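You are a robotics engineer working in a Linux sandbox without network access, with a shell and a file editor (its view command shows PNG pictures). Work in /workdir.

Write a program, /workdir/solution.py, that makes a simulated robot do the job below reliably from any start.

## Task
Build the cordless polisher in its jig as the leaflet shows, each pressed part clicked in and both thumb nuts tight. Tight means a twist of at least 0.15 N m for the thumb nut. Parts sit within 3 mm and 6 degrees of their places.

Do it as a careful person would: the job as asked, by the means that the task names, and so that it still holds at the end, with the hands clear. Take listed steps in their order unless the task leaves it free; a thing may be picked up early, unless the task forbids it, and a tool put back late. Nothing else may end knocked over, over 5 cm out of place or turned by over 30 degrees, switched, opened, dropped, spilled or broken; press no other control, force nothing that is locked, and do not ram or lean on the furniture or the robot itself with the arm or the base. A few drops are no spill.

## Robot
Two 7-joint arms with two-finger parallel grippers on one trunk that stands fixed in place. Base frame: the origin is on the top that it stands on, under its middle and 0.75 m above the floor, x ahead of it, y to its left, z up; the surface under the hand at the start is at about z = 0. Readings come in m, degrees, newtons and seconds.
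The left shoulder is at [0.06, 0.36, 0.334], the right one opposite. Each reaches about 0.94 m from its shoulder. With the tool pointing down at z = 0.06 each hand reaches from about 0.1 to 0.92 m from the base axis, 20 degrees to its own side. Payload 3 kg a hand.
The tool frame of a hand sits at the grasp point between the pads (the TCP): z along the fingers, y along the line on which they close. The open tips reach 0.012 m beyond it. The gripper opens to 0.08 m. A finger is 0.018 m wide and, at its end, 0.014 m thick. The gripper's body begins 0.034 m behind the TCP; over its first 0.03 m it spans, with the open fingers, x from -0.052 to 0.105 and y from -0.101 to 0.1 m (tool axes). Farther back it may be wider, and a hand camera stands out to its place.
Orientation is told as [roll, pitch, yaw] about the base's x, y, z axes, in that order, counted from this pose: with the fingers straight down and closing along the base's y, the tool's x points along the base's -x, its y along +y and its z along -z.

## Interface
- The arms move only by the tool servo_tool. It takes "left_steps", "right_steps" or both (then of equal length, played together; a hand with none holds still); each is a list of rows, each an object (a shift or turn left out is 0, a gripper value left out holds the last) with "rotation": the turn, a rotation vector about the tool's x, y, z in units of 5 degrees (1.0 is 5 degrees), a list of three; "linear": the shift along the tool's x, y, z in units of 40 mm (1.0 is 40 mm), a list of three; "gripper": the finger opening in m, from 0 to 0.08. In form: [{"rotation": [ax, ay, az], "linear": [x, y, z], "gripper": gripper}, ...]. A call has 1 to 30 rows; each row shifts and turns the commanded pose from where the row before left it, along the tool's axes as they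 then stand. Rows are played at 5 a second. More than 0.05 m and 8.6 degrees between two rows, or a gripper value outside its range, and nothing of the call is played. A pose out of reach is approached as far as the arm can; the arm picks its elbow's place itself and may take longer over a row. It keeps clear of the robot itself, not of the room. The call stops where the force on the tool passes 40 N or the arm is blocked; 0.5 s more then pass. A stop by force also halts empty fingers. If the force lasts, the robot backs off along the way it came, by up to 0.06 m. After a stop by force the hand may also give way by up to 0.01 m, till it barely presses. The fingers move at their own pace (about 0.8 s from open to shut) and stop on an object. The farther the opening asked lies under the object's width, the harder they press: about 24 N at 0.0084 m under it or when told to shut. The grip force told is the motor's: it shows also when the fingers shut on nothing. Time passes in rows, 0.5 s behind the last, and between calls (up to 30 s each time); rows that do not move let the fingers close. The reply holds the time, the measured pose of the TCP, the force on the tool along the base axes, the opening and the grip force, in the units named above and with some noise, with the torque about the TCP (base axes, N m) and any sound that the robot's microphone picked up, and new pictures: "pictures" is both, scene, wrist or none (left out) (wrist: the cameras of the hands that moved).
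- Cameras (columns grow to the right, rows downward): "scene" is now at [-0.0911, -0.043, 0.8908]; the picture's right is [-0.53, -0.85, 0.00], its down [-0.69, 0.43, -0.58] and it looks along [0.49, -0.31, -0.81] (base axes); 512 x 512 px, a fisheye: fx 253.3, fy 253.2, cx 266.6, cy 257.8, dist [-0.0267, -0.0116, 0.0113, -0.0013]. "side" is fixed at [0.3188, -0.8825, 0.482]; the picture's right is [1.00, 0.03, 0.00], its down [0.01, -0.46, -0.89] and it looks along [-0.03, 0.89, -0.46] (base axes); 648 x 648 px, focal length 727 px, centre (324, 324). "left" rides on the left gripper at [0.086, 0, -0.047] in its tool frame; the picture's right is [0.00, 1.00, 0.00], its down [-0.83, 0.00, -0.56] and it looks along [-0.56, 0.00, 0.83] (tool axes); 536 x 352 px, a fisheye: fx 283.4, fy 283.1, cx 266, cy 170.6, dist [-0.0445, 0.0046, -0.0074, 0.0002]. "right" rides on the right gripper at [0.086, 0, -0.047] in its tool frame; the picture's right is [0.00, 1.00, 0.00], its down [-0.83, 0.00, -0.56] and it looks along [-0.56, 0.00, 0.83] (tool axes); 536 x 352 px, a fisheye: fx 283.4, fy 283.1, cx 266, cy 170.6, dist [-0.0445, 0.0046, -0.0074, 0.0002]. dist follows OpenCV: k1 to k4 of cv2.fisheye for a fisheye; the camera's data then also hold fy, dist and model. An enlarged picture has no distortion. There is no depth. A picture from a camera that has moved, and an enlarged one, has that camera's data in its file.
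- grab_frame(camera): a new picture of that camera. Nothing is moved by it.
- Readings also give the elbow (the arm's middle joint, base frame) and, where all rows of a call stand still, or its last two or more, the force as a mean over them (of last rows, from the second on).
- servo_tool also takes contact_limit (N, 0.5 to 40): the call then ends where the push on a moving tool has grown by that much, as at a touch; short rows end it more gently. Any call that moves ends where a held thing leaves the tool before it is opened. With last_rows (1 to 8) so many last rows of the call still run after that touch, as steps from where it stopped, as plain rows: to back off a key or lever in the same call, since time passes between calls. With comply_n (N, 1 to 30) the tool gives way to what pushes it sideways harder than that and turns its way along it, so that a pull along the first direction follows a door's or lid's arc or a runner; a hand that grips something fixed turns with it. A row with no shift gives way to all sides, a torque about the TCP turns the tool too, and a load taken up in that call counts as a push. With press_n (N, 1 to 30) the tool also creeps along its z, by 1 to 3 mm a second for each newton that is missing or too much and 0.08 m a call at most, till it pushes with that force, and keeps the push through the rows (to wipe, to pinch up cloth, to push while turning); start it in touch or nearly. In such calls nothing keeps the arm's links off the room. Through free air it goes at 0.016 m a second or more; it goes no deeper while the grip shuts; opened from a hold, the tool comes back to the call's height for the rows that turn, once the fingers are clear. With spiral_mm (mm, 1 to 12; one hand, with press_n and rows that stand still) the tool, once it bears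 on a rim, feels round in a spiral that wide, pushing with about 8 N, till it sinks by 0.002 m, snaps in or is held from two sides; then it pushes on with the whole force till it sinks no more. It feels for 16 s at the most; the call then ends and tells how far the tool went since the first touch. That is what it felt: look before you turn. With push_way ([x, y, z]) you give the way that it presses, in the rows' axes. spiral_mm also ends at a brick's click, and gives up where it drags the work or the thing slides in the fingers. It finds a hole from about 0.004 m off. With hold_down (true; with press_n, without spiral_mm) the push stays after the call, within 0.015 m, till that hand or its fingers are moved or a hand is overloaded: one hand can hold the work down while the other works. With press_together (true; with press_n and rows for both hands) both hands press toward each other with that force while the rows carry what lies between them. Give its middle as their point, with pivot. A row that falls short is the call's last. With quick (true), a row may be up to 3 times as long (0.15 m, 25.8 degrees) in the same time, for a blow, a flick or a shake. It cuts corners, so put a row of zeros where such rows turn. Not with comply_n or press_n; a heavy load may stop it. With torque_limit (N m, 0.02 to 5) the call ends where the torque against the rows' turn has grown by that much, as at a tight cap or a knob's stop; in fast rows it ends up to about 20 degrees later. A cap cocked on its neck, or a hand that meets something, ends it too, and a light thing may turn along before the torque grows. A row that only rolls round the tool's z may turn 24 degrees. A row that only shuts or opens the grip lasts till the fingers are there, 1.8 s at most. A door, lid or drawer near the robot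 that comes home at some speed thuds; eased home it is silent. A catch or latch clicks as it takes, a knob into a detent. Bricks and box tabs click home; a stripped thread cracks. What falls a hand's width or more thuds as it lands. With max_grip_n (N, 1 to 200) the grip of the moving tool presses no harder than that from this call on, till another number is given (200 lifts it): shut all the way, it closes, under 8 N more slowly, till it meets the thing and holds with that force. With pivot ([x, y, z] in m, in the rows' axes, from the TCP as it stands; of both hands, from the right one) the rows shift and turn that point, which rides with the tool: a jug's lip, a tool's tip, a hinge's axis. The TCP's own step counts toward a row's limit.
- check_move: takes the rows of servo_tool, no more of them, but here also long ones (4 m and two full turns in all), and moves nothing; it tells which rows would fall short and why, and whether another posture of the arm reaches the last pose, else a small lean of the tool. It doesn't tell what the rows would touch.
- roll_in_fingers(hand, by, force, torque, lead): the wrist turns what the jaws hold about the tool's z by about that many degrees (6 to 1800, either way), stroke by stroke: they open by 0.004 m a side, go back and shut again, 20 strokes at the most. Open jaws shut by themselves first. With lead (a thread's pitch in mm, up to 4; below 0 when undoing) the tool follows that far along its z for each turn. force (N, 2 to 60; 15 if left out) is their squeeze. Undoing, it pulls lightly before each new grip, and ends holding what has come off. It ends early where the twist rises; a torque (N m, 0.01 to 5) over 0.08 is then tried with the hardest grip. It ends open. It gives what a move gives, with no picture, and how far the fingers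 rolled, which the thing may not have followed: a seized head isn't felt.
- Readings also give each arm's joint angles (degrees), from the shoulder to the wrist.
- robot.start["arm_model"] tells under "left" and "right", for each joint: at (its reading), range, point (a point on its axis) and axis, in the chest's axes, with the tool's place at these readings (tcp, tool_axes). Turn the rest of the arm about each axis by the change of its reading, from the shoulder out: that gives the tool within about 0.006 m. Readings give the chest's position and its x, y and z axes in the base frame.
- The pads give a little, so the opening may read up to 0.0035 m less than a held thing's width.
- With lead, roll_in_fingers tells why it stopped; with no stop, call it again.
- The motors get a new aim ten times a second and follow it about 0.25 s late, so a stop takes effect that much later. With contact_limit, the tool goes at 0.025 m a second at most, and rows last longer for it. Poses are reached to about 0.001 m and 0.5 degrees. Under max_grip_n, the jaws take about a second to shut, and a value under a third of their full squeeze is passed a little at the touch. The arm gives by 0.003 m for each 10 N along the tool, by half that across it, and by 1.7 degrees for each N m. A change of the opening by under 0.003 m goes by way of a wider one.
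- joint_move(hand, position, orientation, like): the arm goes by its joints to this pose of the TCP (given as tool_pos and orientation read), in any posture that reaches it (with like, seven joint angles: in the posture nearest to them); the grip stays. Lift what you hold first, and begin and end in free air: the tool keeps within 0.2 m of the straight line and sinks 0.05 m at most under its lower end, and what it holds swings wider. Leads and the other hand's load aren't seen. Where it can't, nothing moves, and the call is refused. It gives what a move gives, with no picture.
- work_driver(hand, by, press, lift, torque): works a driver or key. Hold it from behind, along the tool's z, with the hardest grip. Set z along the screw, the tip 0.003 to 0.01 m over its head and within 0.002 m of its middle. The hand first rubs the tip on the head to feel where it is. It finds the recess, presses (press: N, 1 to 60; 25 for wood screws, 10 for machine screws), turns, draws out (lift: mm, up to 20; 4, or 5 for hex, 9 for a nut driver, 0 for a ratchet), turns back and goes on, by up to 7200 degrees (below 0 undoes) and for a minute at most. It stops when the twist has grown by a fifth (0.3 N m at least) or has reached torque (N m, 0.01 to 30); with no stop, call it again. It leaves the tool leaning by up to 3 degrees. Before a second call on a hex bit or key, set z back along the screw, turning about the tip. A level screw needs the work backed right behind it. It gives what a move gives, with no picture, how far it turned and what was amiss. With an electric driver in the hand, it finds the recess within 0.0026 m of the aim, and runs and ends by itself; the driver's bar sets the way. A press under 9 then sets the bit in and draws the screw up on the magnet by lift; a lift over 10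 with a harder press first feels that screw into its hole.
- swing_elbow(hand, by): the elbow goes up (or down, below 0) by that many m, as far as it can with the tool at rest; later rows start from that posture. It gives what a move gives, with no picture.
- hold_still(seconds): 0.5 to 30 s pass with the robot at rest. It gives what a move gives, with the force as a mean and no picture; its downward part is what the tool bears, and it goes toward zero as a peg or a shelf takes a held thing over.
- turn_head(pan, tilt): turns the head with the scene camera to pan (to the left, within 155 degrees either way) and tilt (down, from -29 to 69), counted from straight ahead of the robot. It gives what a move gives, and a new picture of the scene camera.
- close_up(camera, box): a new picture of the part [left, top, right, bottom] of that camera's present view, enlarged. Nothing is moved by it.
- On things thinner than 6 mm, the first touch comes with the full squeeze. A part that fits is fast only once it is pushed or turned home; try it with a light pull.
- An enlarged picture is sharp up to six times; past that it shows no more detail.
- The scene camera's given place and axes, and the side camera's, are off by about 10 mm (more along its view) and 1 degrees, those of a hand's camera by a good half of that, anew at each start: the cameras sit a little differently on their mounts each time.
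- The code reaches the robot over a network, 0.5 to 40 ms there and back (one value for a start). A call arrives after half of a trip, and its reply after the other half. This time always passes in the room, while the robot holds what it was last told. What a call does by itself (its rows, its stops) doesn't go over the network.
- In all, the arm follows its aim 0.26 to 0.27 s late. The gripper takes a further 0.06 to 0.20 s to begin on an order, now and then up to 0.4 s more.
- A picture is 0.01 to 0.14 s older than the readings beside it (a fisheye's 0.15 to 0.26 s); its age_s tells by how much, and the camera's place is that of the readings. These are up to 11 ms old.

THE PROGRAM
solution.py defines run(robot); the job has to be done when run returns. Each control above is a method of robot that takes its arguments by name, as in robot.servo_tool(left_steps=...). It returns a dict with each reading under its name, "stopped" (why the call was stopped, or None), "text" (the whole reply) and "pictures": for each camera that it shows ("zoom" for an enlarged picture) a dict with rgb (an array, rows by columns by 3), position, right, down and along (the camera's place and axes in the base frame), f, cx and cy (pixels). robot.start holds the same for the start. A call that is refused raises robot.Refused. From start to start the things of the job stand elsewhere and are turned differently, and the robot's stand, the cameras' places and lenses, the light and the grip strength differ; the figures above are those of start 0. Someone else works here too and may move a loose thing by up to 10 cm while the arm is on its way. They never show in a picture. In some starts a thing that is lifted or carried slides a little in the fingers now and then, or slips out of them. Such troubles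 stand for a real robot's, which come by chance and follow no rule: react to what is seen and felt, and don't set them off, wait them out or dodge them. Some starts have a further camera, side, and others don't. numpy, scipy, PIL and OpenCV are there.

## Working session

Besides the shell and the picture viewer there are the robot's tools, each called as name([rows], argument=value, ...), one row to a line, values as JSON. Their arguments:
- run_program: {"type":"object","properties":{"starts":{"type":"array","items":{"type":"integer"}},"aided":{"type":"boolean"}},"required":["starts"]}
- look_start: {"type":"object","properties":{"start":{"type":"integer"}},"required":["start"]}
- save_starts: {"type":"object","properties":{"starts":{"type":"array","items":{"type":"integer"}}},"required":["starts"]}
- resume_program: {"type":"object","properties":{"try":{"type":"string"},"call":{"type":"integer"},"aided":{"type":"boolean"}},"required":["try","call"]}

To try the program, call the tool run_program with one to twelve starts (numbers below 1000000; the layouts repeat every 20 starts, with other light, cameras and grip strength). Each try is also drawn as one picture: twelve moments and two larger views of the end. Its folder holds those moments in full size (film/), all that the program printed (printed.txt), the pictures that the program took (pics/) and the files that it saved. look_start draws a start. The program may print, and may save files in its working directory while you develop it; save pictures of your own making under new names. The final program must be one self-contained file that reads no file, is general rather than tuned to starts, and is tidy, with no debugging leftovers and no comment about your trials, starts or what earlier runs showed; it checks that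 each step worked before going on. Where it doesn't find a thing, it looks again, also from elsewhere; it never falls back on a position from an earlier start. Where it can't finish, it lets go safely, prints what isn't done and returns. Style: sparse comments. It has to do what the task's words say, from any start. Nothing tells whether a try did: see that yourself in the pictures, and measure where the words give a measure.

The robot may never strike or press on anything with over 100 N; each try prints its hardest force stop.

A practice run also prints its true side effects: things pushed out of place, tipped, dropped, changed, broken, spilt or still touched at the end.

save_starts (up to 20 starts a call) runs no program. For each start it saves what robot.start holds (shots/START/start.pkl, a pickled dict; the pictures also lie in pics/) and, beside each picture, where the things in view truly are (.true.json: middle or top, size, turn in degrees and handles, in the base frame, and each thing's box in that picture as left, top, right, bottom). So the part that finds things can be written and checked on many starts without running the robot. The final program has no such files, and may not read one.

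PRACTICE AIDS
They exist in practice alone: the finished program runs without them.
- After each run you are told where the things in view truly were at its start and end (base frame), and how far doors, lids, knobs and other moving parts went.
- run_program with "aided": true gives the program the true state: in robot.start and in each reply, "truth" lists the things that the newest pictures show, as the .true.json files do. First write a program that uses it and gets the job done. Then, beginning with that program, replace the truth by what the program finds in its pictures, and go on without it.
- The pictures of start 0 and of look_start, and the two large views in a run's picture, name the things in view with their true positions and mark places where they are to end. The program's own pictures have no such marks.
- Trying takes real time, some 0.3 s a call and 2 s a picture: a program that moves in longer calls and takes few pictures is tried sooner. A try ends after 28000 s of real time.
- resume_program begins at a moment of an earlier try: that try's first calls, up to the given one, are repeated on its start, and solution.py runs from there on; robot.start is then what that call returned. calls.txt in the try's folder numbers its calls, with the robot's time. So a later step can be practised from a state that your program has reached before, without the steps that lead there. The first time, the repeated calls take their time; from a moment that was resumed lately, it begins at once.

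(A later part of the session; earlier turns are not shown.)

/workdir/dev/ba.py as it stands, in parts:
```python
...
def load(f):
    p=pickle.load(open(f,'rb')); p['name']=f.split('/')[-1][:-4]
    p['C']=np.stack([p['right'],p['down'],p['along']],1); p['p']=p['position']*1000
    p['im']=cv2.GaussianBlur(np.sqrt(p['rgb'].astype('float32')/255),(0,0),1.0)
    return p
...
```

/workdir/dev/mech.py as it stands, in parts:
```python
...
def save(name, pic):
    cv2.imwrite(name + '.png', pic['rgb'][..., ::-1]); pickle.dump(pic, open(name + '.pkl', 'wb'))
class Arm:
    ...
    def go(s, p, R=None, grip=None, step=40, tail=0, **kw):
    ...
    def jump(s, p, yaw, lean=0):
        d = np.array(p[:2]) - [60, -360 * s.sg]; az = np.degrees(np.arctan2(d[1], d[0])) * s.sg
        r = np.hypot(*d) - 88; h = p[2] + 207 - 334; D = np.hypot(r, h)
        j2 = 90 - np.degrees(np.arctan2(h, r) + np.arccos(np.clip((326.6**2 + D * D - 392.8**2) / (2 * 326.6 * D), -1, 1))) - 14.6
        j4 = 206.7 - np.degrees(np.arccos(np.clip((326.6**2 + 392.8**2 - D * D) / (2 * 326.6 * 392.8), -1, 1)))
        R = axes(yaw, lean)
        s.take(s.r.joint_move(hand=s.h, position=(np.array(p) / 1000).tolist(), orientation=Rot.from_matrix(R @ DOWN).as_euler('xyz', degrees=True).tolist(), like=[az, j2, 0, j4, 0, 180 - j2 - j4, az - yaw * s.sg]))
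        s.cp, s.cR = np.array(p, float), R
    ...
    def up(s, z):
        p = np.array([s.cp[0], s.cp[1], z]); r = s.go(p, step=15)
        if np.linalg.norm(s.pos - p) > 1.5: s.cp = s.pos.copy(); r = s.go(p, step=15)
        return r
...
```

```bash
cd /workdir; cat dev/mech.py > solution.py; cat >> solution.py <<'EOF'

def run(robot):
    import time
    L, R = Arm(robot, 'left'), Arm(robot, 'right')
    first = abs(robot.start['head pan, tilt'][0] + 27.5) < 0.3
    L.up(420); R.up(420); L.jump([300, 640, 500], 40); R.jump([300, -640, 500], -40)
    r = robot.turn_head(pan=0, tilt=67); save('head', r['pictures']['scene'])
    for i, u in enumerate((195, 266, 337)):
        save(f'head{i}', robot.close_up(camera='scene', box=[u - 56, 258 - 56, u + 56, 258 + 56])['pictures']['zoom'])
    if not first: return
    R.jump([300, -50, 300], 90); R.go([272, 80, 120])
    out = []
    def rec(tag): out.append((tag, R.cp.copy(), R.pos.copy(), R.last['right_orientation'], R.last['right_joint angles'], R.last['t']))
    for ax in range(3):
        for sg in (1, -1):
            for i in range(14):
                R.go(R.cp + np.eye(3)[ax] * 0.25 * sg); rec(f'{ax}{sg:+d}')
    p = np.array([272., 80, 120])
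    for d in ([0, 0, 10], [0, 0, 10], [10, 0, 0], [-10, 0, 0], [0, 10, 0], [0, -10, 0], [0, 0, -10], [0, 0, 10]):
        R.go(p + d); R.go(p); rec('back')
    for i in range(16): R.go(R.cp - [0, 0, 2]); rec('desc')
    pickle.dump(out, open('stick.pkl', 'wb'))
EOF
```

```text
(no output)
```

run_program(starts=[1,2,3,4,5,6,7,8])

```text
start 1: the program ran to its end; ended at 108 s after 126 calls; force stops 0; side effects: none; picture: runs/011_start1/film.png
truly, at the start (base frame, m): ball bearing middle [0.307, 0.155, 0.012], turned -90.0 degrees; spindle bush middle [0.227, 0.215, 0.012], turned -90.0 degrees; motor middle [0.227, 0.285, 0.017], turned -90.0 degrees; battery pack middle [0.302, 0.355, 0.016], turned -90.0 degrees; top shell middle [0.316, -0.327, 0.018], turned -90.0 degrees; balance ring middle [0.227, 0.355, 0.012], turned -90.0 degrees; geared spindle middle [0.232, 0.155, 0.035], turned -90.0 degrees; speed control middle [0.307, 0.215, 0.028], turned -90.0 degrees; switch middle [0.307, 0.27, 0.028], turned -90.0 degrees; thumb nut middle [0.227, -0.21, 0.012], turned -90.0 degrees; thumb nut middle [0.227, -0.265, 0.012], turned -90.0 degrees; speed wheel middle [0.209, 0.06, 0.012], turned -90.0 degrees; power button middle [0.209, -0.12, 0.012], turned -90.0 degrees; backing plate middle [0.23, -0.345, 0.02], turned -90.0 degrees; polishing pad middle [0.23, -0.43, 0.017], turned -90.0 degrees; white helmet right vent slider middle [0.702, -0.182, 0.246], slid to -0.0 (shut 0.0, open 0.009)
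truly, at the end (base frame, m): ball bearing middle [0.307, 0.155, 0.012], turned -90.0 degrees; spindle bush middle [0.227, 0.215, 0.012], turned -90.0 degrees; motor middle [0.227, 0.285, 0.017], turned -90.0 degrees; battery pack middle [0.302, 0.355, 0.016], turned -90.0 degrees; top shell middle [0.316, -0.327, 0.018], turned -90.0 degrees; balance ring middle [0.227, 0.355, 0.012], turned -90.0 degrees; geared spindle middle [0.232, 0.155, 0.035], turned -90.0 degrees; speed control middle [0.307, 0.215, 0.028], turned -90.0 degrees; switch middle [0.307, 0.27, 0.028], turned -90.0 degrees; thumb nut middle [0.227, -0.21, 0.012], turned -90.0 degrees; thumb nut middle [0.227, -0.265, 0.012], turned -90.0 degrees; speed wheel middle [0.209, 0.06, 0.012], turned -90.0 degrees; power button middle [0.209, -0.12, 0.012], turned -90.0 degrees; backing plate middle [0.23, -0.345, 0.02], turned -90.0 degrees; polishing pad middle [0.23, -0.43, 0.017], turned -90.0 degrees; polisher housing middle [0.272, -0.03, 0.03], turned -90.0 degrees
truly, parts that move: white helmet right vent slider slides from 0 (shut) to 9 (open) mm: -0 at the start, -0 to -0 on the way, -0 at the end

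start 2: the program ran to its end; ended at 11 s after 8 calls; force stops 0; side effects: none; picture: runs/011_start2/film.png
truly, at the start (base frame, m): ball bearing middle [0.307, 0.155, 0.012], turned -90.0 degrees; spindle bush middle [0.227, 0.215, 0.012], turned -90.0 degrees; motor middle [0.227, 0.285, 0.017], turned -90.0 degrees; battery pack middle [0.302, 0.355, 0.016], turned -90.0 degrees; top shell middle [0.316, -0.327, 0.018], turned -90.0 degrees; balance ring middle [0.227, 0.355, 0.012], turned -90.0 degrees; geared spindle middle [0.232, 0.155, 0.035], turned -90.0 degrees; speed control middle [0.307, 0.215, 0.028], turned -90.0 degrees; switch middle [0.307, 0.27, 0.028], turned -90.0 degrees; thumb nut middle [0.227, -0.21, 0.012], turned -90.0 degrees; thumb nut middle [0.227, -0.265, 0.012], turned -90.0 degrees; speed wheel middle [0.209, 0.06, 0.012], turned -90.0 degrees; power button middle [0.209, -0.12, 0.012], turned -90.0 degrees; backing plate middle [0.23, -0.345, 0.02], turned -90.0 degrees; polishing pad middle [0.23, -0.43, 0.017], turned -90.0 degrees; white helmet right vent slider middle [0.702, -0.182, 0.246], slid to -0.0 (shut 0.0, open 0.009)
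truly, at the end (base frame, m): ball bearing middle [0.307, 0.155, 0.012], turned -90.0 degrees; spindle bush middle [0.227, 0.215, 0.012], turned -90.0 degrees; motor middle [0.227, 0.285, 0.017], turned -90.0 degrees; battery pack middle [0.302, 0.355, 0.016], turned -90.0 degrees; top shell middle [0.316, -0.327, 0.018], turned -90.0 degrees; balance ring middle [0.227, 0.355, 0.012], turned -90.0 degrees; geared spindle middle [0.232, 0.155, 0.035], turned -90.0 degrees; speed control middle [0.307, 0.215, 0.028], turned -90.0 degrees; switch middle [0.307, 0.27, 0.028], turned -90.0 degrees; thumb nut middle [0.227, -0.21, 0.012], turned -90.0 degrees; thumb nut middle [0.227, -0.265, 0.012], turned -90.0 degrees; speed wheel middle [0.209, 0.06, 0.012], turned -90.0 degrees; power button middle [0.209, -0.12, 0.012], turned -90.0 degrees; backing plate middle [0.23, -0.345, 0.02], turned -90.0 degrees; polishing pad middle [0.23, -0.43, 0.017], turned -90.0 degrees
truly, parts that move: white helmet right vent slider slides from 0 (shut) to 9 (open) mm: -0 at the start, -0 to -0 on the way, -0 at the end

start 3: the program ran to its end; ended at 12 s after 9 calls; force stops 0; side effects: none; picture: runs/011_start3/film.png
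truly, at the start (base frame, m): ball bearing middle [0.307, 0.155, 0.012], turned -90.0 degrees; spindle bush middle [0.227, 0.215, 0.012], turned -90.0 degrees; motor middle [0.227, 0.285, 0.017], turned -90.0 degrees; battery pack middle [0.302, 0.355, 0.016], turned -90.0 degrees; top shell middle [0.316, -0.327, 0.018], turned -90.0 degrees; balance ring middle [0.227, 0.355, 0.012], turned -90.0 degrees; geared spindle middle [0.232, 0.155, 0.035], turned -90.0 degrees; speed control middle [0.307, 0.215, 0.028], turned -90.0 degrees; switch middle [0.307, 0.27, 0.028], turned -90.0 degrees; thumb nut middle [0.227, -0.21, 0.012], turned -90.0 degrees; thumb nut middle [0.227, -0.265, 0.012], turned -90.0 degrees; speed wheel middle [0.209, 0.06, 0.012], turned -90.0 degrees; power button middle [0.209, -0.12, 0.012], turned -90.0 degrees; backing plate middle [0.23, -0.345, 0.02], turned -90.0 degrees; polishing pad middle [0.23, -0.43, 0.017], turned -90.0 degrees; white helmet right vent slider middle [0.702, -0.182, 0.246], slid to -0.0 (shut 0.0, open 0.009)
truly, at the end (base frame, m): ball bearing middle [0.307, 0.155, 0.012], turned -90.0 degrees; spindle bush middle [0.227, 0.215, 0.012], turned -90.0 degrees; motor middle [0.227, 0.285, 0.017], turned -90.0 degrees; battery pack middle [0.302, 0.355, 0.016], turned -90.0 degrees; top shell middle [0.316, -0.327, 0.018], turned -90.0 degrees; balance ring middle [0.227, 0.355, 0.012], turned -90.0 degrees; geared spindle middle [0.232, 0.155, 0.035], turned -90.0 degrees; speed control middle [0.307, 0.215, 0.028], turned -90.0 degrees; switch middle [0.307, 0.27, 0.028], turned -90.0 degrees; thumb nut middle [0.227, -0.21, 0.012], turned -90.0 degrees; thumb nut middle [0.227, -0.265, 0.012], turned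 -90.0 degrees; speed wheel middle [0.209, 0.06, 0.012], turned -90.0 degrees; power button middle [0.209, -0.12, 0.012], turned -90.0 degrees; backing plate middle [0.23, -0.345, 0.02], turned -90.0 degrees; polishing pad middle [0.23, -0.43, 0.017], turned -90.0 degrees
truly, parts that move: white helmet right vent slider slides from 0 (shut) to 9 (open) mm: -0 at the start, -0 to -0 on the way, -0 at the end

start 4: the program ran to its end; ended at 11 s after 8 calls; force stops 0; side effects: none; picture: runs/011_start4/film.png
truly, at the start (base frame, m): ball bearing middle [0.307, 0.155, 0.012], turned -90.0 degrees; spindle bush middle [0.227, 0.215, 0.012], turned -90.0 degrees; motor middle [0.227, 0.285, 0.017], turned -90.0 degrees; battery pack middle [0.302, 0.355, 0.016], turned -90.0 degrees; top shell middle [0.316, -0.327, 0.018], turned -90.0 degrees; balance ring middle [0.227, 0.355, 0.012], turned -90.0 degrees; geared spindle middle [0.232, 0.155, 0.035], turned -90.0 degrees; speed control middle [0.307, 0.215, 0.028], turned -90.0 degrees; switch middle [0.307, 0.27, 0.028], turned -90.0 degrees; thumb nut middle [0.227, -0.21, 0.012], turned -90.0 degrees; thumb nut middle [0.227, -0.265, 0.012], turned -90.0 degrees; speed wheel middle [0.209, 0.06, 0.012], turned -90.0 degrees; power button middle [0.209, -0.12, 0.012], turned -90.0 degrees; backing plate middle [0.23, -0.345, 0.02], turned -90.0 degrees; polishing pad middle [0.23, -0.43, 0.017], turned -90.0 degrees; white helmet right vent slider middle [0.702, -0.182, 0.246], slid to -0.0 (shut 0.0, open 0.009)
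truly, at the end (base frame, m): ball bearing middle [0.307, 0.155, 0.012], turned -90.0 degrees; spindle bush middle [0.227, 0.215, 0.012], turned -90.0 degrees; motor middle [0.227, 0.285, 0.017], turned -90.0 degrees; battery pack middle [0.302, 0.355, 0.016], turned -90.0 degrees; top shell middle [0.316, -0.327, 0.018], turned -90.0 degrees; balance ring middle [0.227, 0.355, 0.012], turned -90.0 degrees; geared spindle middle [0.232, 0.155, 0.035], turned -90.0 degrees; speed control middle [0.307, 0.215, 0.028], turned -90.0 degrees; switch middle [0.307, 0.27, 0.028], turned -90.0 degrees; thumb nut middle [0.227, -0.21, 0.012], turned -90.0 degrees; thumb nut middle [0.227, -0.265, 0.012], turned -90.0 degrees; speed wheel middle [0.209, 0.06, 0.012], turned -90.0 degrees; power button middle [0.209, -0.12, 0.012], turned -90.0 degrees; backing plate middle [0.23, -0.345, 0.02], turned -90.0 degrees; polishing pad middle [0.23, -0.43, 0.017], turned -90.0 degrees
truly, parts that move: white helmet right vent slider slides from 0 (shut) to 9 (open) mm: -0 at the start, -0 to -0 on the way, -0 at the end

start 5: the program ran to its end; ended at 11 s after 8 calls; force stops 0; side effects: none; picture: runs/011_start5/film.png
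truly, at the start (base frame, m): ball bearing middle [0.307, 0.155, 0.012], turned -90.0 degrees; spindle bush middle [0.227, 0.215, 0.012], turned -90.0 degrees; motor middle [0.227, 0.285, 0.017], turned -90.0 degrees; battery pack middle [0.302, 0.355, 0.016], turned -90.0 degrees; top shell middle [0.316, -0.327, 0.018], turned -90.0 degrees; balance ring middle [0.227, 0.355, 0.012], turned -90.0 degrees; geared spindle middle [0.232, 0.155, 0.035], turned -90.0 degrees; speed control middle [0.307, 0.215, 0.028], turned -90.0 degrees; switch middle [0.307, 0.27, 0.028], turned -90.0 degrees; thumb nut middle [0.227, -0.21, 0.012], turned -90.0 degrees; thumb nut middle [0.227, -0.265, 0.012], turned -90.0 degrees; speed wheel middle [0.209, 0.06, 0.012], turned -90.0 degrees; power button middle [0.209, -0.12, 0.012], turned -90.0 degrees; backing plate middle [0.23, -0.345, 0.02], turned -90.0 degrees; polishing pad middle [0.23, -0.43, 0.017], turned -90.0 degrees; red helmet right vent slider middle [0.643, 0.419, 0.207], slid to -0.0 (shut 0.0, open 0.009)
truly, at the end (base frame, m): ball bearing middle [0.307, 0.155, 0.012], turned -90.0 degrees; spindle bush middle [0.227, 0.215, 0.012], turned -90.0 degrees; motor middle [0.227, 0.285, 0.017], turned -90.0 degrees; battery pack middle [0.302, 0.355, 0.016], turned -90.0 degrees; top shell middle [0.316, -0.327, 0.018], turned -90.0 degrees; balance ring middle [0.227, 0.355, 0.012], turned -90.0 degrees; geared spindle middle [0.232, 0.155, 0.035], turned -90.0 degrees; speed control middle [0.307, 0.215, 0.028], turned -90.0 degrees; switch middle [0.307, 0.27, 0.028], turned -90.0 degrees; thumb nut middle [0.227, -0.21, 0.012], turned -90.0 degrees; thumb nut middle [0.227, -0.265, 0.012], turned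 -90.0 degrees; speed wheel middle [0.209, 0.06, 0.012], turned -90.0 degrees; power button middle [0.209, -0.12, 0.012], turned -90.0 degrees; backing plate middle [0.23, -0.345, 0.02], turned -90.0 degrees; polishing pad middle [0.23, -0.43, 0.017], turned -90.0 degrees
truly, parts that move: red helmet right vent slider slides from 0 (shut) to 9 (open) mm: -0 at the start, -0 to -0 on the way, -0 at the end; white helmet right vent slider slides from 0 (shut) to 9 (open) mm: -0 at the start, -0 to -0 on the way, -0 at the end

start 6: the program ran to its end; ended at 12 s after 8 calls; force stops 0; side effects: none; picture: runs/011_start6/film.png
truly, at the start (base frame, m): ball bearing middle [0.307, 0.155, 0.012], turned -90.0 degrees; spindle bush middle [0.227, 0.215, 0.012], turned -90.0 degrees; motor middle [0.227, 0.285, 0.017], turned -90.0 degrees; battery pack middle [0.302, 0.355, 0.016], turned -90.0 degrees; top shell middle [0.316, -0.327, 0.018], turned -90.0 degrees; balance ring middle [0.227, 0.355, 0.012], turned -90.0 degrees; geared spindle middle [0.232, 0.155, 0.035], turned -90.0 degrees; speed control middle [0.307, 0.215, 0.028], turned -90.0 degrees; switch middle [0.307, 0.27, 0.028], turned -90.0 degrees; thumb nut middle [0.227, -0.21, 0.012], turned -90.0 degrees; thumb nut middle [0.227, -0.265, 0.012], turned -90.0 degrees; speed wheel middle [0.209, 0.06, 0.012], turned -90.0 degrees; power button middle [0.209, -0.12, 0.012], turned -90.0 degrees; backing plate middle [0.23, -0.345, 0.02], turned -90.0 degrees; polishing pad middle [0.23, -0.43, 0.017], turned -90.0 degrees; white helmet right vent slider middle [0.702, -0.182, 0.246], slid to -0.0 (shut 0.0, open 0.009)
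truly, at the end (base frame, m): ball bearing middle [0.307, 0.155, 0.012], turned -90.0 degrees; spindle bush middle [0.227, 0.215, 0.012], turned -90.0 degrees; motor middle [0.227, 0.285, 0.017], turned -90.0 degrees; battery pack middle [0.302, 0.355, 0.016], turned -90.0 degrees; top shell middle [0.316, -0.327, 0.018], turned -90.0 degrees; balance ring middle [0.227, 0.355, 0.012], turned -90.0 degrees; geared spindle middle [0.232, 0.155, 0.035], turned -90.0 degrees; speed control middle [0.307, 0.215, 0.028], turned -90.0 degrees; switch middle [0.307, 0.27, 0.028], turned -90.0 degrees; thumb nut middle [0.227, -0.21, 0.012], turned -90.0 degrees; thumb nut middle [0.227, -0.265, 0.012], turned -90.0 degrees; speed wheel middle [0.209, 0.06, 0.012], turned -90.0 degrees; power button middle [0.209, -0.12, 0.012], turned -90.0 degrees; backing plate middle [0.23, -0.345, 0.02], turned -90.0 degrees; polishing pad middle [0.23, -0.43, 0.017], turned -90.0 degrees
truly, parts that move: white helmet right vent slider slides from 0 (shut) to 9 (open) mm: -0 at the start, -0 to -0 on the way, -0 at the end

start 7: the program ran to its end; ended at 12 s after 10 calls; force stops 0; side effects: none; picture: runs/011_start7/film.png
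truly, at the start (base frame, m): ball bearing middle [0.307, 0.155, 0.012], turned -90.0 degrees; spindle bush middle [0.227, 0.215, 0.012], turned -90.0 degrees; motor middle [0.227, 0.285, 0.017], turned -90.0 degrees; battery pack middle [0.302, 0.355, 0.016], turned -90.0 degrees; top shell middle [0.316, -0.327, 0.018], turned -90.0 degrees; balance ring middle [0.227, 0.355, 0.012], turned -90.0 degrees; geared spindle middle [0.232, 0.155, 0.035], turned -90.0 degrees; speed control middle [0.307, 0.215, 0.028], turned -90.0 degrees; switch middle [0.307, 0.27, 0.028], turned -90.0 degrees; thumb nut middle [0.227, -0.21, 0.012], turned -90.0 degrees; thumb nut middle [0.227, -0.265, 0.012], turned -90.0 degrees; speed wheel middle [0.209, 0.06, 0.012], turned -90.0 degrees; power button middle [0.209, -0.12, 0.012], turned -90.0 degrees; backing plate middle [0.23, -0.345, 0.02], turned -90.0 degrees; polishing pad middle [0.23, -0.43, 0.017], turned -90.0 degrees; white helmet right vent slider middle [0.702, -0.182, 0.246], slid to -0.0 (shut 0.0, open 0.009)
truly, at the end (base frame, m): ball bearing middle [0.307, 0.155, 0.012], turned -90.0 degrees; spindle bush middle [0.227, 0.215, 0.012], turned -90.0 degrees; motor middle [0.227, 0.285, 0.017], turned -90.0 degrees; battery pack middle [0.302, 0.355, 0.016], turned -90.0 degrees; top shell middle [0.316, -0.327, 0.018], turned -90.0 degrees; balance ring middle [0.227, 0.355, 0.012], turned -90.0 degrees; geared spindle middle [0.232, 0.155, 0.035], turned -90.0 degrees; speed control middle [0.307, 0.215, 0.028], turned -90.0 degrees; switch middle [0.307, 0.27, 0.028], turned -90.0 degrees; thumb nut middle [0.227, -0.21, 0.012], turned -90.0 degrees; thumb nut middle [0.227, -0.265, 0.012], turned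 -90.0 degrees; speed wheel middle [0.209, 0.06, 0.012], turned -90.0 degrees; power button middle [0.209, -0.12, 0.012], turned -90.0 degrees; backing plate middle [0.23, -0.345, 0.02], turned -90.0 degrees; polishing pad middle [0.23, -0.43, 0.017], turned -90.0 degrees
truly, parts that move: white helmet right vent slider slides from 0 (shut) to 9 (open) mm: -0 at the start, -0 to -0 on the way, -0 at the end

start 8: the program ran to its end; ended at 10 s after 8 calls; force stops 0; side effects: none; picture: runs/011_start8/film.png
truly, at the start (base frame, m): ball bearing middle [0.307, 0.155, 0.012], turned -90.0 degrees; spindle bush middle [0.227, 0.215, 0.012], turned -90.0 degrees; motor middle [0.227, 0.285, 0.017], turned -90.0 degrees; battery pack middle [0.302, 0.355, 0.016], turned -90.0 degrees; top shell middle [0.316, -0.327, 0.018], turned -90.0 degrees; balance ring middle [0.227, 0.355, 0.012], turned -90.0 degrees; geared spindle middle [0.232, 0.155, 0.035], turned -90.0 degrees; speed control middle [0.307, 0.215, 0.028], turned -90.0 degrees; switch middle [0.307, 0.27, 0.028], turned -90.0 degrees; thumb nut middle [0.227, -0.21, 0.012], turned -90.0 degrees; thumb nut middle [0.227, -0.265, 0.012], turned -90.0 degrees; speed wheel middle [0.209, 0.06, 0.012], turned -90.0 degrees; power button middle [0.209, -0.12, 0.012], turned -90.0 degrees; backing plate middle [0.23, -0.345, 0.02], turned -90.0 degrees; polishing pad middle [0.23, -0.43, 0.017], turned -90.0 degrees; white helmet right vent slider middle [0.702, -0.182, 0.246], slid to -0.0 (shut 0.0, open 0.009)
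truly, at the end (base frame, m): ball bearing middle [0.307, 0.155, 0.012], turned -90.0 degrees; spindle bush middle [0.227, 0.215, 0.012], turned -90.0 degrees; motor middle [0.227, 0.285, 0.017], turned -90.0 degrees; battery pack middle [0.302, 0.355, 0.016], turned -90.0 degrees; top shell middle [0.316, -0.327, 0.018], turned -90.0 degrees; balance ring middle [0.227, 0.355, 0.012], turned -90.0 degrees; geared spindle middle [0.232, 0.155, 0.035], turned -90.0 degrees; speed control middle [0.307, 0.215, 0.028], turned -90.0 degrees; switch middle [0.307, 0.27, 0.028], turned -90.0 degrees; thumb nut middle [0.227, -0.21, 0.012], turned -90.0 degrees; thumb nut middle [0.227, -0.265, 0.012], turned -90.0 degrees; speed wheel middle [0.209, 0.06, 0.012], turned -90.0 degrees; power button middle [0.209, -0.12, 0.012], turned -90.0 degrees; backing plate middle [0.23, -0.345, 0.02], turned -90.0 degrees; polishing pad middle [0.23, -0.43, 0.017], turned -90.0 degrees
truly, parts that move: white helmet right vent slider slides from 0 (shut) to 9 (open) mm: -0 at the start, -0 to -0 on the way, -0 at the end
```

```bash
cd /workdir; ls -ld --time-style=full-iso runs/01* | cut -c30-; python3 -c "
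import pickle,glob,numpy as np
np.set_printoptions(suppress=True,precision=1,linewidth=250)
o=pickle.load(open(glob.glob('runs/*/stick.pkl')[0],'rb'))
last=None
for t,c,p,ori,q,tt in o:
    if last is None or np.abs(p-last).max()>0.25 or t in('back','desc'): print(t,np.round(c-[272,80,120],2).tolist(),p-[272,80,120],'e',p-c,ori,q)
    last=p
"
```

```text
 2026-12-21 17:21:49.248734424 +0000 runs/010_start0
 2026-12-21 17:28:44.136748723 +0000 runs/011_start1
 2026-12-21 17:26:14.040743550 +0000 runs/011_start2
 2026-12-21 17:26:41.708744503 +0000 runs/011_start3
 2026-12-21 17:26:37.892744372 +0000 runs/011_start4
 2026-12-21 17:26:13.356743526 +0000 runs/011_start5
 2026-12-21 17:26:14.520743566 +0000 runs/011_start6
 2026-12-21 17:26:43.292744558 +0000 runs/011_start7
 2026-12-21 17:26:10.748743436 +0000 runs/011_start8
0+1 [0.25, 0.0, 0.0] [-0.5  0.6 -1.9] e [-0.8  0.6 -1.9] [0.0, 0.1, 90.0] [55.3, 12.4, 8.6, 139.7, -3.9, 28.2, -22.9]
0+1 [0.75, 0.0, 0.0] [ 0.5 -0.4 -1.9] e [-0.2 -0.4 -1.9] [0.0, 0.1, 90.0] [55.2, 12.3, 8.5, 139.8, -3.8, 28.1, -23.1]
0+1 [1.0, 0.0, 0.0] [ 0.5 -0.1 -1. ] e [-0.5 -0.1 -1. ] [0.0, 0.0, 90.0] [55.2, 12.2, 8.6, 139.8, -3.8, 28.3, -23.1]
0+1 [1.25, 0.0, 0.0] [ 0.5 -0.6  0.4] e [-0.8 -0.6  0.4] [0.0, 0.0, 90.0] [55.2, 12.0, 8.6, 139.8, -3.8, 28.4, -23.1]
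0+1 [1.5, 0.0, 0.0] [ 1.4 -0.3 -0.1] e [-0.1 -0.3 -0.1] [0.0, 0.1, 90.0] [55.1, 12.1, 8.5, 139.7, -3.8, 28.4, -23.2]
0+1 [2.75, 0.0, 0.0] [ 2.6 -0.2 -0.1] e [-0.1 -0.2 -0.1] [0.0, 0.1, 90.0] [55.0, 12.2, 8.5, 139.6, -3.8, 28.5, -23.3]
0-1 [2.75, 0.0, 0.0] [ 1.4 -0.2  0. ] e [-1.4 -0.2  0. ] [0.0, 0.1, 90.0] [55.1, 12.1, 8.6, 139.7, -3.8, 28.4, -23.2]
0-1 [1.75, 0.0, 0.0] [1.2 0.8 0.2] e [-0.6  0.8  0.2] [0.0, 0.1, 90.0] [55.2, 12.2, 8.6, 139.5, -3.8, 28.5, -23.1]
0-1 [1.5, 0.0, 0.0] [ 0.4  0.6 -0.4] e [-1.1  0.6 -0.4] [0.0, 0.1, 90.0] [55.2, 12.2, 8.6, 139.6, -3.8, 28.4, -23.0]
0-1 [1.25, 0.0, 0.0] [ 1.3 -0.3  0. ] e [ 0.1 -0.3  0. ] [0.0, 0.1, 90.0] [55.1, 12.1, 8.6, 139.7, -3.8, 28.4, -23.2]
0-1 [1.0, 0.0, 0.0] [ 0.5 -0.5 -0.2] e [-0.5 -0.5 -0.2] [0.0, 0.1, 90.0] [55.2, 12.1, 8.6, 139.8, -3.8, 28.4, -23.1]
0-1 [0.0, 0.0, 0.0] [ 0.4  0.8 -0.3] e [ 0.4  0.8 -0.3] [0.0, 0.1, 90.0] [55.2, 12.2, 8.6, 139.6, -3.8, 28.4, -23.0]
1+1 [0.0, 1.5, 0.0] [ 0.3  1.6 -0.2] e [ 0.3  0.1 -0.2] [0.0, 0.1, 90.0] [55.2, 12.3, 8.6, 139.4, -3.9, 28.5, -22.9]
1+1 [0.0, 2.0, 0.0] [-0.7  1.5  0.8] e [-0.7 -0.5  0.8] [0.0, 0.1, 90.0] [55.3, 12.1, 8.7, 139.5, -3.8, 28.6, -22.9]
1+1 [0.0, 2.75, 0.0] [-0.7  2.9  0.5] e [-0.7  0.2  0.5] [0.0, 0.1, 90.0] [55.3, 12.3, 8.7, 139.3, -3.9, 28.7, -22.8]
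1+1 [0.0, 3.25, 0.0] [-0.6  2.5 -0.6] e [-0.6 -0.8 -0.6] [0.0, 0.1, 90.0] [55.3, 12.4, 8.7, 139.3, -3.9, 28.5, -22.7]
1-1 [0.0, 2.0, 0.0] [-0.6  1.5 -0.3] e [-0.6 -0.5 -0.3] [0.0, 0.1, 90.0] [55.3, 12.3, 8.7, 139.5, -3.9, 28.4, -22.8]
1-1 [0.0, 1.5, 0.0] [-0.8  0.5 -0.7] e [-0.8 -1.  -0.7] [0.0, 0.1, 90.0] [55.2, 12.2, 8.7, 139.7, -3.9, 28.4, -22.9]
1-1 [0.0, 0.0, 0.0] [ 0.6  0.5 -0.5] e [ 0.6  0.5 -0.5] [0.0, 0.1, 90.0] [55.1, 12.2, 8.7, 139.6, -3.9, 28.4, -23.0]
2+1 [0.0, 0.0, 0.75] [0.4 0.6 0.6] e [ 0.4  0.6 -0.2] [0.0, 0.1, 90.0] [55.1, 12.1, 8.7, 139.6, -3.8, 28.5, -23.0]
2+1 [0.0, 0.0, 1.5] [-0.7  0.5  1.5] e [-0.7  0.5  0. ] [0.0, 0.1, 90.0] [55.2, 11.9, 8.8, 139.7, -3.8, 28.6, -22.9]
2+1 [0.0, 0.0, 1.75] [-0.6 -0.4  1.5] e [-0.6 -0.4 -0.2] [0.0, 0.1, 90.0] [55.1, 11.8, 8.8, 139.9, -3.7, 28.6, -23.0]
2+1 [0.0, 0.0, 2.25] [ 0.5 -0.6  1.4] e [ 0.5 -0.6 -0.9] [0.0, 0.1, 90.0] [55.0, 11.9, 8.7, 139.8, -3.7, 28.6, -23.1]
2+1 [0.0, 0.0, 2.5] [0.4 0.6 2.4] e [ 0.4  0.6 -0.1] [0.0, 0.1, 90.0] [55.1, 11.8, 8.8, 139.6, -3.7, 28.8, -23.1]
2+1 [0.0, 0.0, 2.75] [-0.5  0.   2.4] e [-0.5  0.  -0.4] [0.0, 0.0, 90.0] [55.1, 11.7, 8.8, 139.8, -3.7, 28.7, -23.1]
2+1 [0.0, 0.0, 3.25] [ 0.  -0.1  3.1] e [ 0.  -0.1 -0.2] [0.0, 0.1, 90.0] [55.0, 11.6, 8.8, 139.8, -3.7, 28.9, -23.1]
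2+1 [0.0, 0.0, 3.5] [-1.1 -0.2  2.9] e [-1.1 -0.2 -0.6] [0.0, 0.1, 90.0] [55.1, 11.6, 8.9, 139.9, -3.7, 28.8, -23.0]
2-1 [0.0, 0.0, 3.0] [-1.1  0.2  2.1] e [-1.1  0.2 -0.9] [0.0, 0.1, 90.0] [55.1, 11.7, 8.9, 139.9, -3.7, 28.7, -23.0]
2-1 [0.0, 0.0, 1.75] [-0.2 -0.2  1. ] e [-0.2 -0.2 -0.8] [0.0, 0.1, 90.0] [55.0, 11.9, 8.8, 139.8, -3.8, 28.6, -23.0]
2-1 [0.0, 0.0, 0.25] [-0.2  1.1 -0.1] e [-0.2  1.1 -0.3] [0.0, 0.1, 90.0] [55.1, 12.2, 8.8, 139.6, -3.9, 28.5, -22.9]
2-1 [0.0, 0.0, 0.0] [-0.1 -0.1  0.2] e [-0.1 -0.1  0.2] [0.0, 0.0, 90.0] [55.0, 12.1, 8.8, 139.8, -3.9, 28.4, -23.0]
back [0.0, 0.0, 0.0] [-0.1 -0.2 -0.1] e [-0.1 -0.2 -0.1] [0.0, 0.1, 90.0] [54.9, 12.1, 8.9, 139.8, -3.9, 28.4, -22.9]
back [0.0, 0.0, 0.0] [-0.2 -0.4  0.2] e [-0.2 -0.4  0.2] [0.0, 0.1, 90.0] [54.7, 12.0, 9.1, 139.8, -4.0, 28.4, -22.9]
back [0.0, 0.0, 0.0] [-0.4  0.1  0. ] e [-0.4  0.1  0. ] [0.0, 0.1, 90.0] [54.7, 12.1, 9.2, 139.8, -4.1, 28.4, -22.7]
back [0.0, 0.0, 0.0] [-0.1  0.8 -0.3] e [-0.1  0.8 -0.3] [0.1, 0.1, 90.0] [54.5, 12.2, 9.4, 139.6, -4.1, 28.5, -22.8]
back [0.0, 0.0, 0.0] [-0.1  1.6  0.4] e [-0.1  1.6  0.4] [0.0, 0.0, 90.0] [54.4, 12.2, 9.5, 139.5, -4.2, 28.5, -22.7]
back [0.0, 0.0, 0.0] [0.8 0.4 0.1] e [0.8 0.4 0.1] [0.1, 0.1, 90.0] [54.1, 12.2, 9.6, 139.5, -4.2, 28.6, -22.8]
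back [0.0, 0.0, 0.0] [-0.6  0.4 -0.2] e [-0.6  0.4 -0.2] [0.0, 0.0, 90.0] [54.1, 12.2, 9.8, 139.7, -4.3, 28.4, -22.6]
back [0.0, 0.0, 0.0] [-0.6  0.2  0.7] e [-0.6  0.2  0.7] [0.0, 0.1, 90.0] [53.9, 12.1, 9.9, 139.7, -4.3, 28.5, -22.6]
desc [0.0, 0.0, -2.0] [-0.7  0.1 -1.7] e [-0.7  0.1  0.3] [0.0, 0.1, 90.0] [53.9, 12.4, 9.9, 139.7, -4.5, 28.2, -22.5]
desc [0.0, 0.0, -4.0] [-0.7  0.2 -3.8] e [-0.7  0.2  0.2] [0.0, 0.1, 90.0] [53.9, 12.7, 9.9, 139.7, -4.6, 27.9, -22.4]
desc [0.0, 0.0, -6.0] [ 0.5  0.3 -5.7] e [0.5 0.3 0.3] [0.0, 0.1, 90.0] [53.9, 13.0, 9.8, 139.6, -4.7, 27.7, -22.4]
desc [0.0, 0.0, -8.0] [-0.7  0.4 -8. ] e [-0.7  0.4  0. ] [0.0, 0.1, 90.0] [54.0, 13.3, 9.8, 139.7, -4.9, 27.4, -22.2]
desc [0.0, 0.0, -10.0] [-0.6  0.5 -9.7] e [-0.6  0.5  0.3] [0.0, 0.1, 90.0] [54.0, 13.6, 9.7, 139.7, -5.0, 27.1, -22.1]
desc [0.0, 0.0, -12.0] [  0.5   0.2 -12. ] e [0.5 0.2 0. ] [0.0, 0.1, 90.0] [54.0, 14.0, 9.6, 139.6, -5.1, 26.8, -22.1]
desc [0.0, 0.0, -14.0] [  0.5   0.4 -14.4] e [ 0.5  0.4 -0.4] [0.0, 0.1, 90.0] [54.0, 14.3, 9.6, 139.5, -5.3, 26.5, -22.0]
desc [0.0, 0.0, -16.0] [  0.6   0.2 -16.3] e [ 0.6  0.2 -0.3] [0.0, 0.1, 90.0] [54.0, 14.6, 9.5, 139.5, -5.4, 26.2, -21.9]
desc [0.0, 0.0, -18.0] [ -0.6   0.2 -18.4] e [-0.6  0.2 -0.4] [0.1, 0.1, 90.0] [56.8, 14.8, 7.0, 139.6, -4.0, 25.9, -22.8]
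desc [0.0, 0.0, -20.0] [ -0.4   0.3 -20.5] e [-0.4  0.3 -0.5] [0.0, 0.1, 90.0] [56.9, 15.1, 7.0, 139.6, -4.2, 25.6, -22.7]
desc [0.0, 0.0, -22.0] [  0.3   0.5 -21.4] e [0.3 0.5 0.6] [0.0, 0.1, 90.0] [56.8, 15.3, 6.9, 139.5, -4.2, 25.5, -22.7]
desc [0.0, 0.0, -24.0] [  0.4   0.4 -23.7] e [0.4 0.4 0.3] [0.0, 0.1, 90.0] [56.8, 15.7, 6.9, 139.4, -4.4, 25.2, -22.6]
desc [0.0, 0.0, -26.0] [ -0.1  -0.5 -26. ] e [-0.1 -0.5  0. ] [0.0, 0.1, 90.0] [56.8, 15.9, 6.8, 139.6, -4.4, 24.8, -22.6]
desc [0.0, 0.0, -28.0] [  0.4  -0.1 -28.6] e [ 0.4 -0.1 -0.6] [0.0, 0.1, 90.0] [56.9, 16.3, 6.8, 139.4, -4.6, 24.5, -22.5]
desc [0.0, 0.0, -30.0] [  0.4  -0.2 -30.6] e [ 0.4 -0.2 -0.6] [0.0, 0.1, 90.0] [56.9, 16.6, 6.7, 139.4, -4.7, 24.2, -22.4]
desc [0.0, 0.0, -32.0] [  0.3   0.  -32. ] e [0.3 0.  0. ] [0.0, 0.1, 90.0] [56.9, 16.8, 6.7, 139.4, -4.8, 24.0, -22.4]
```

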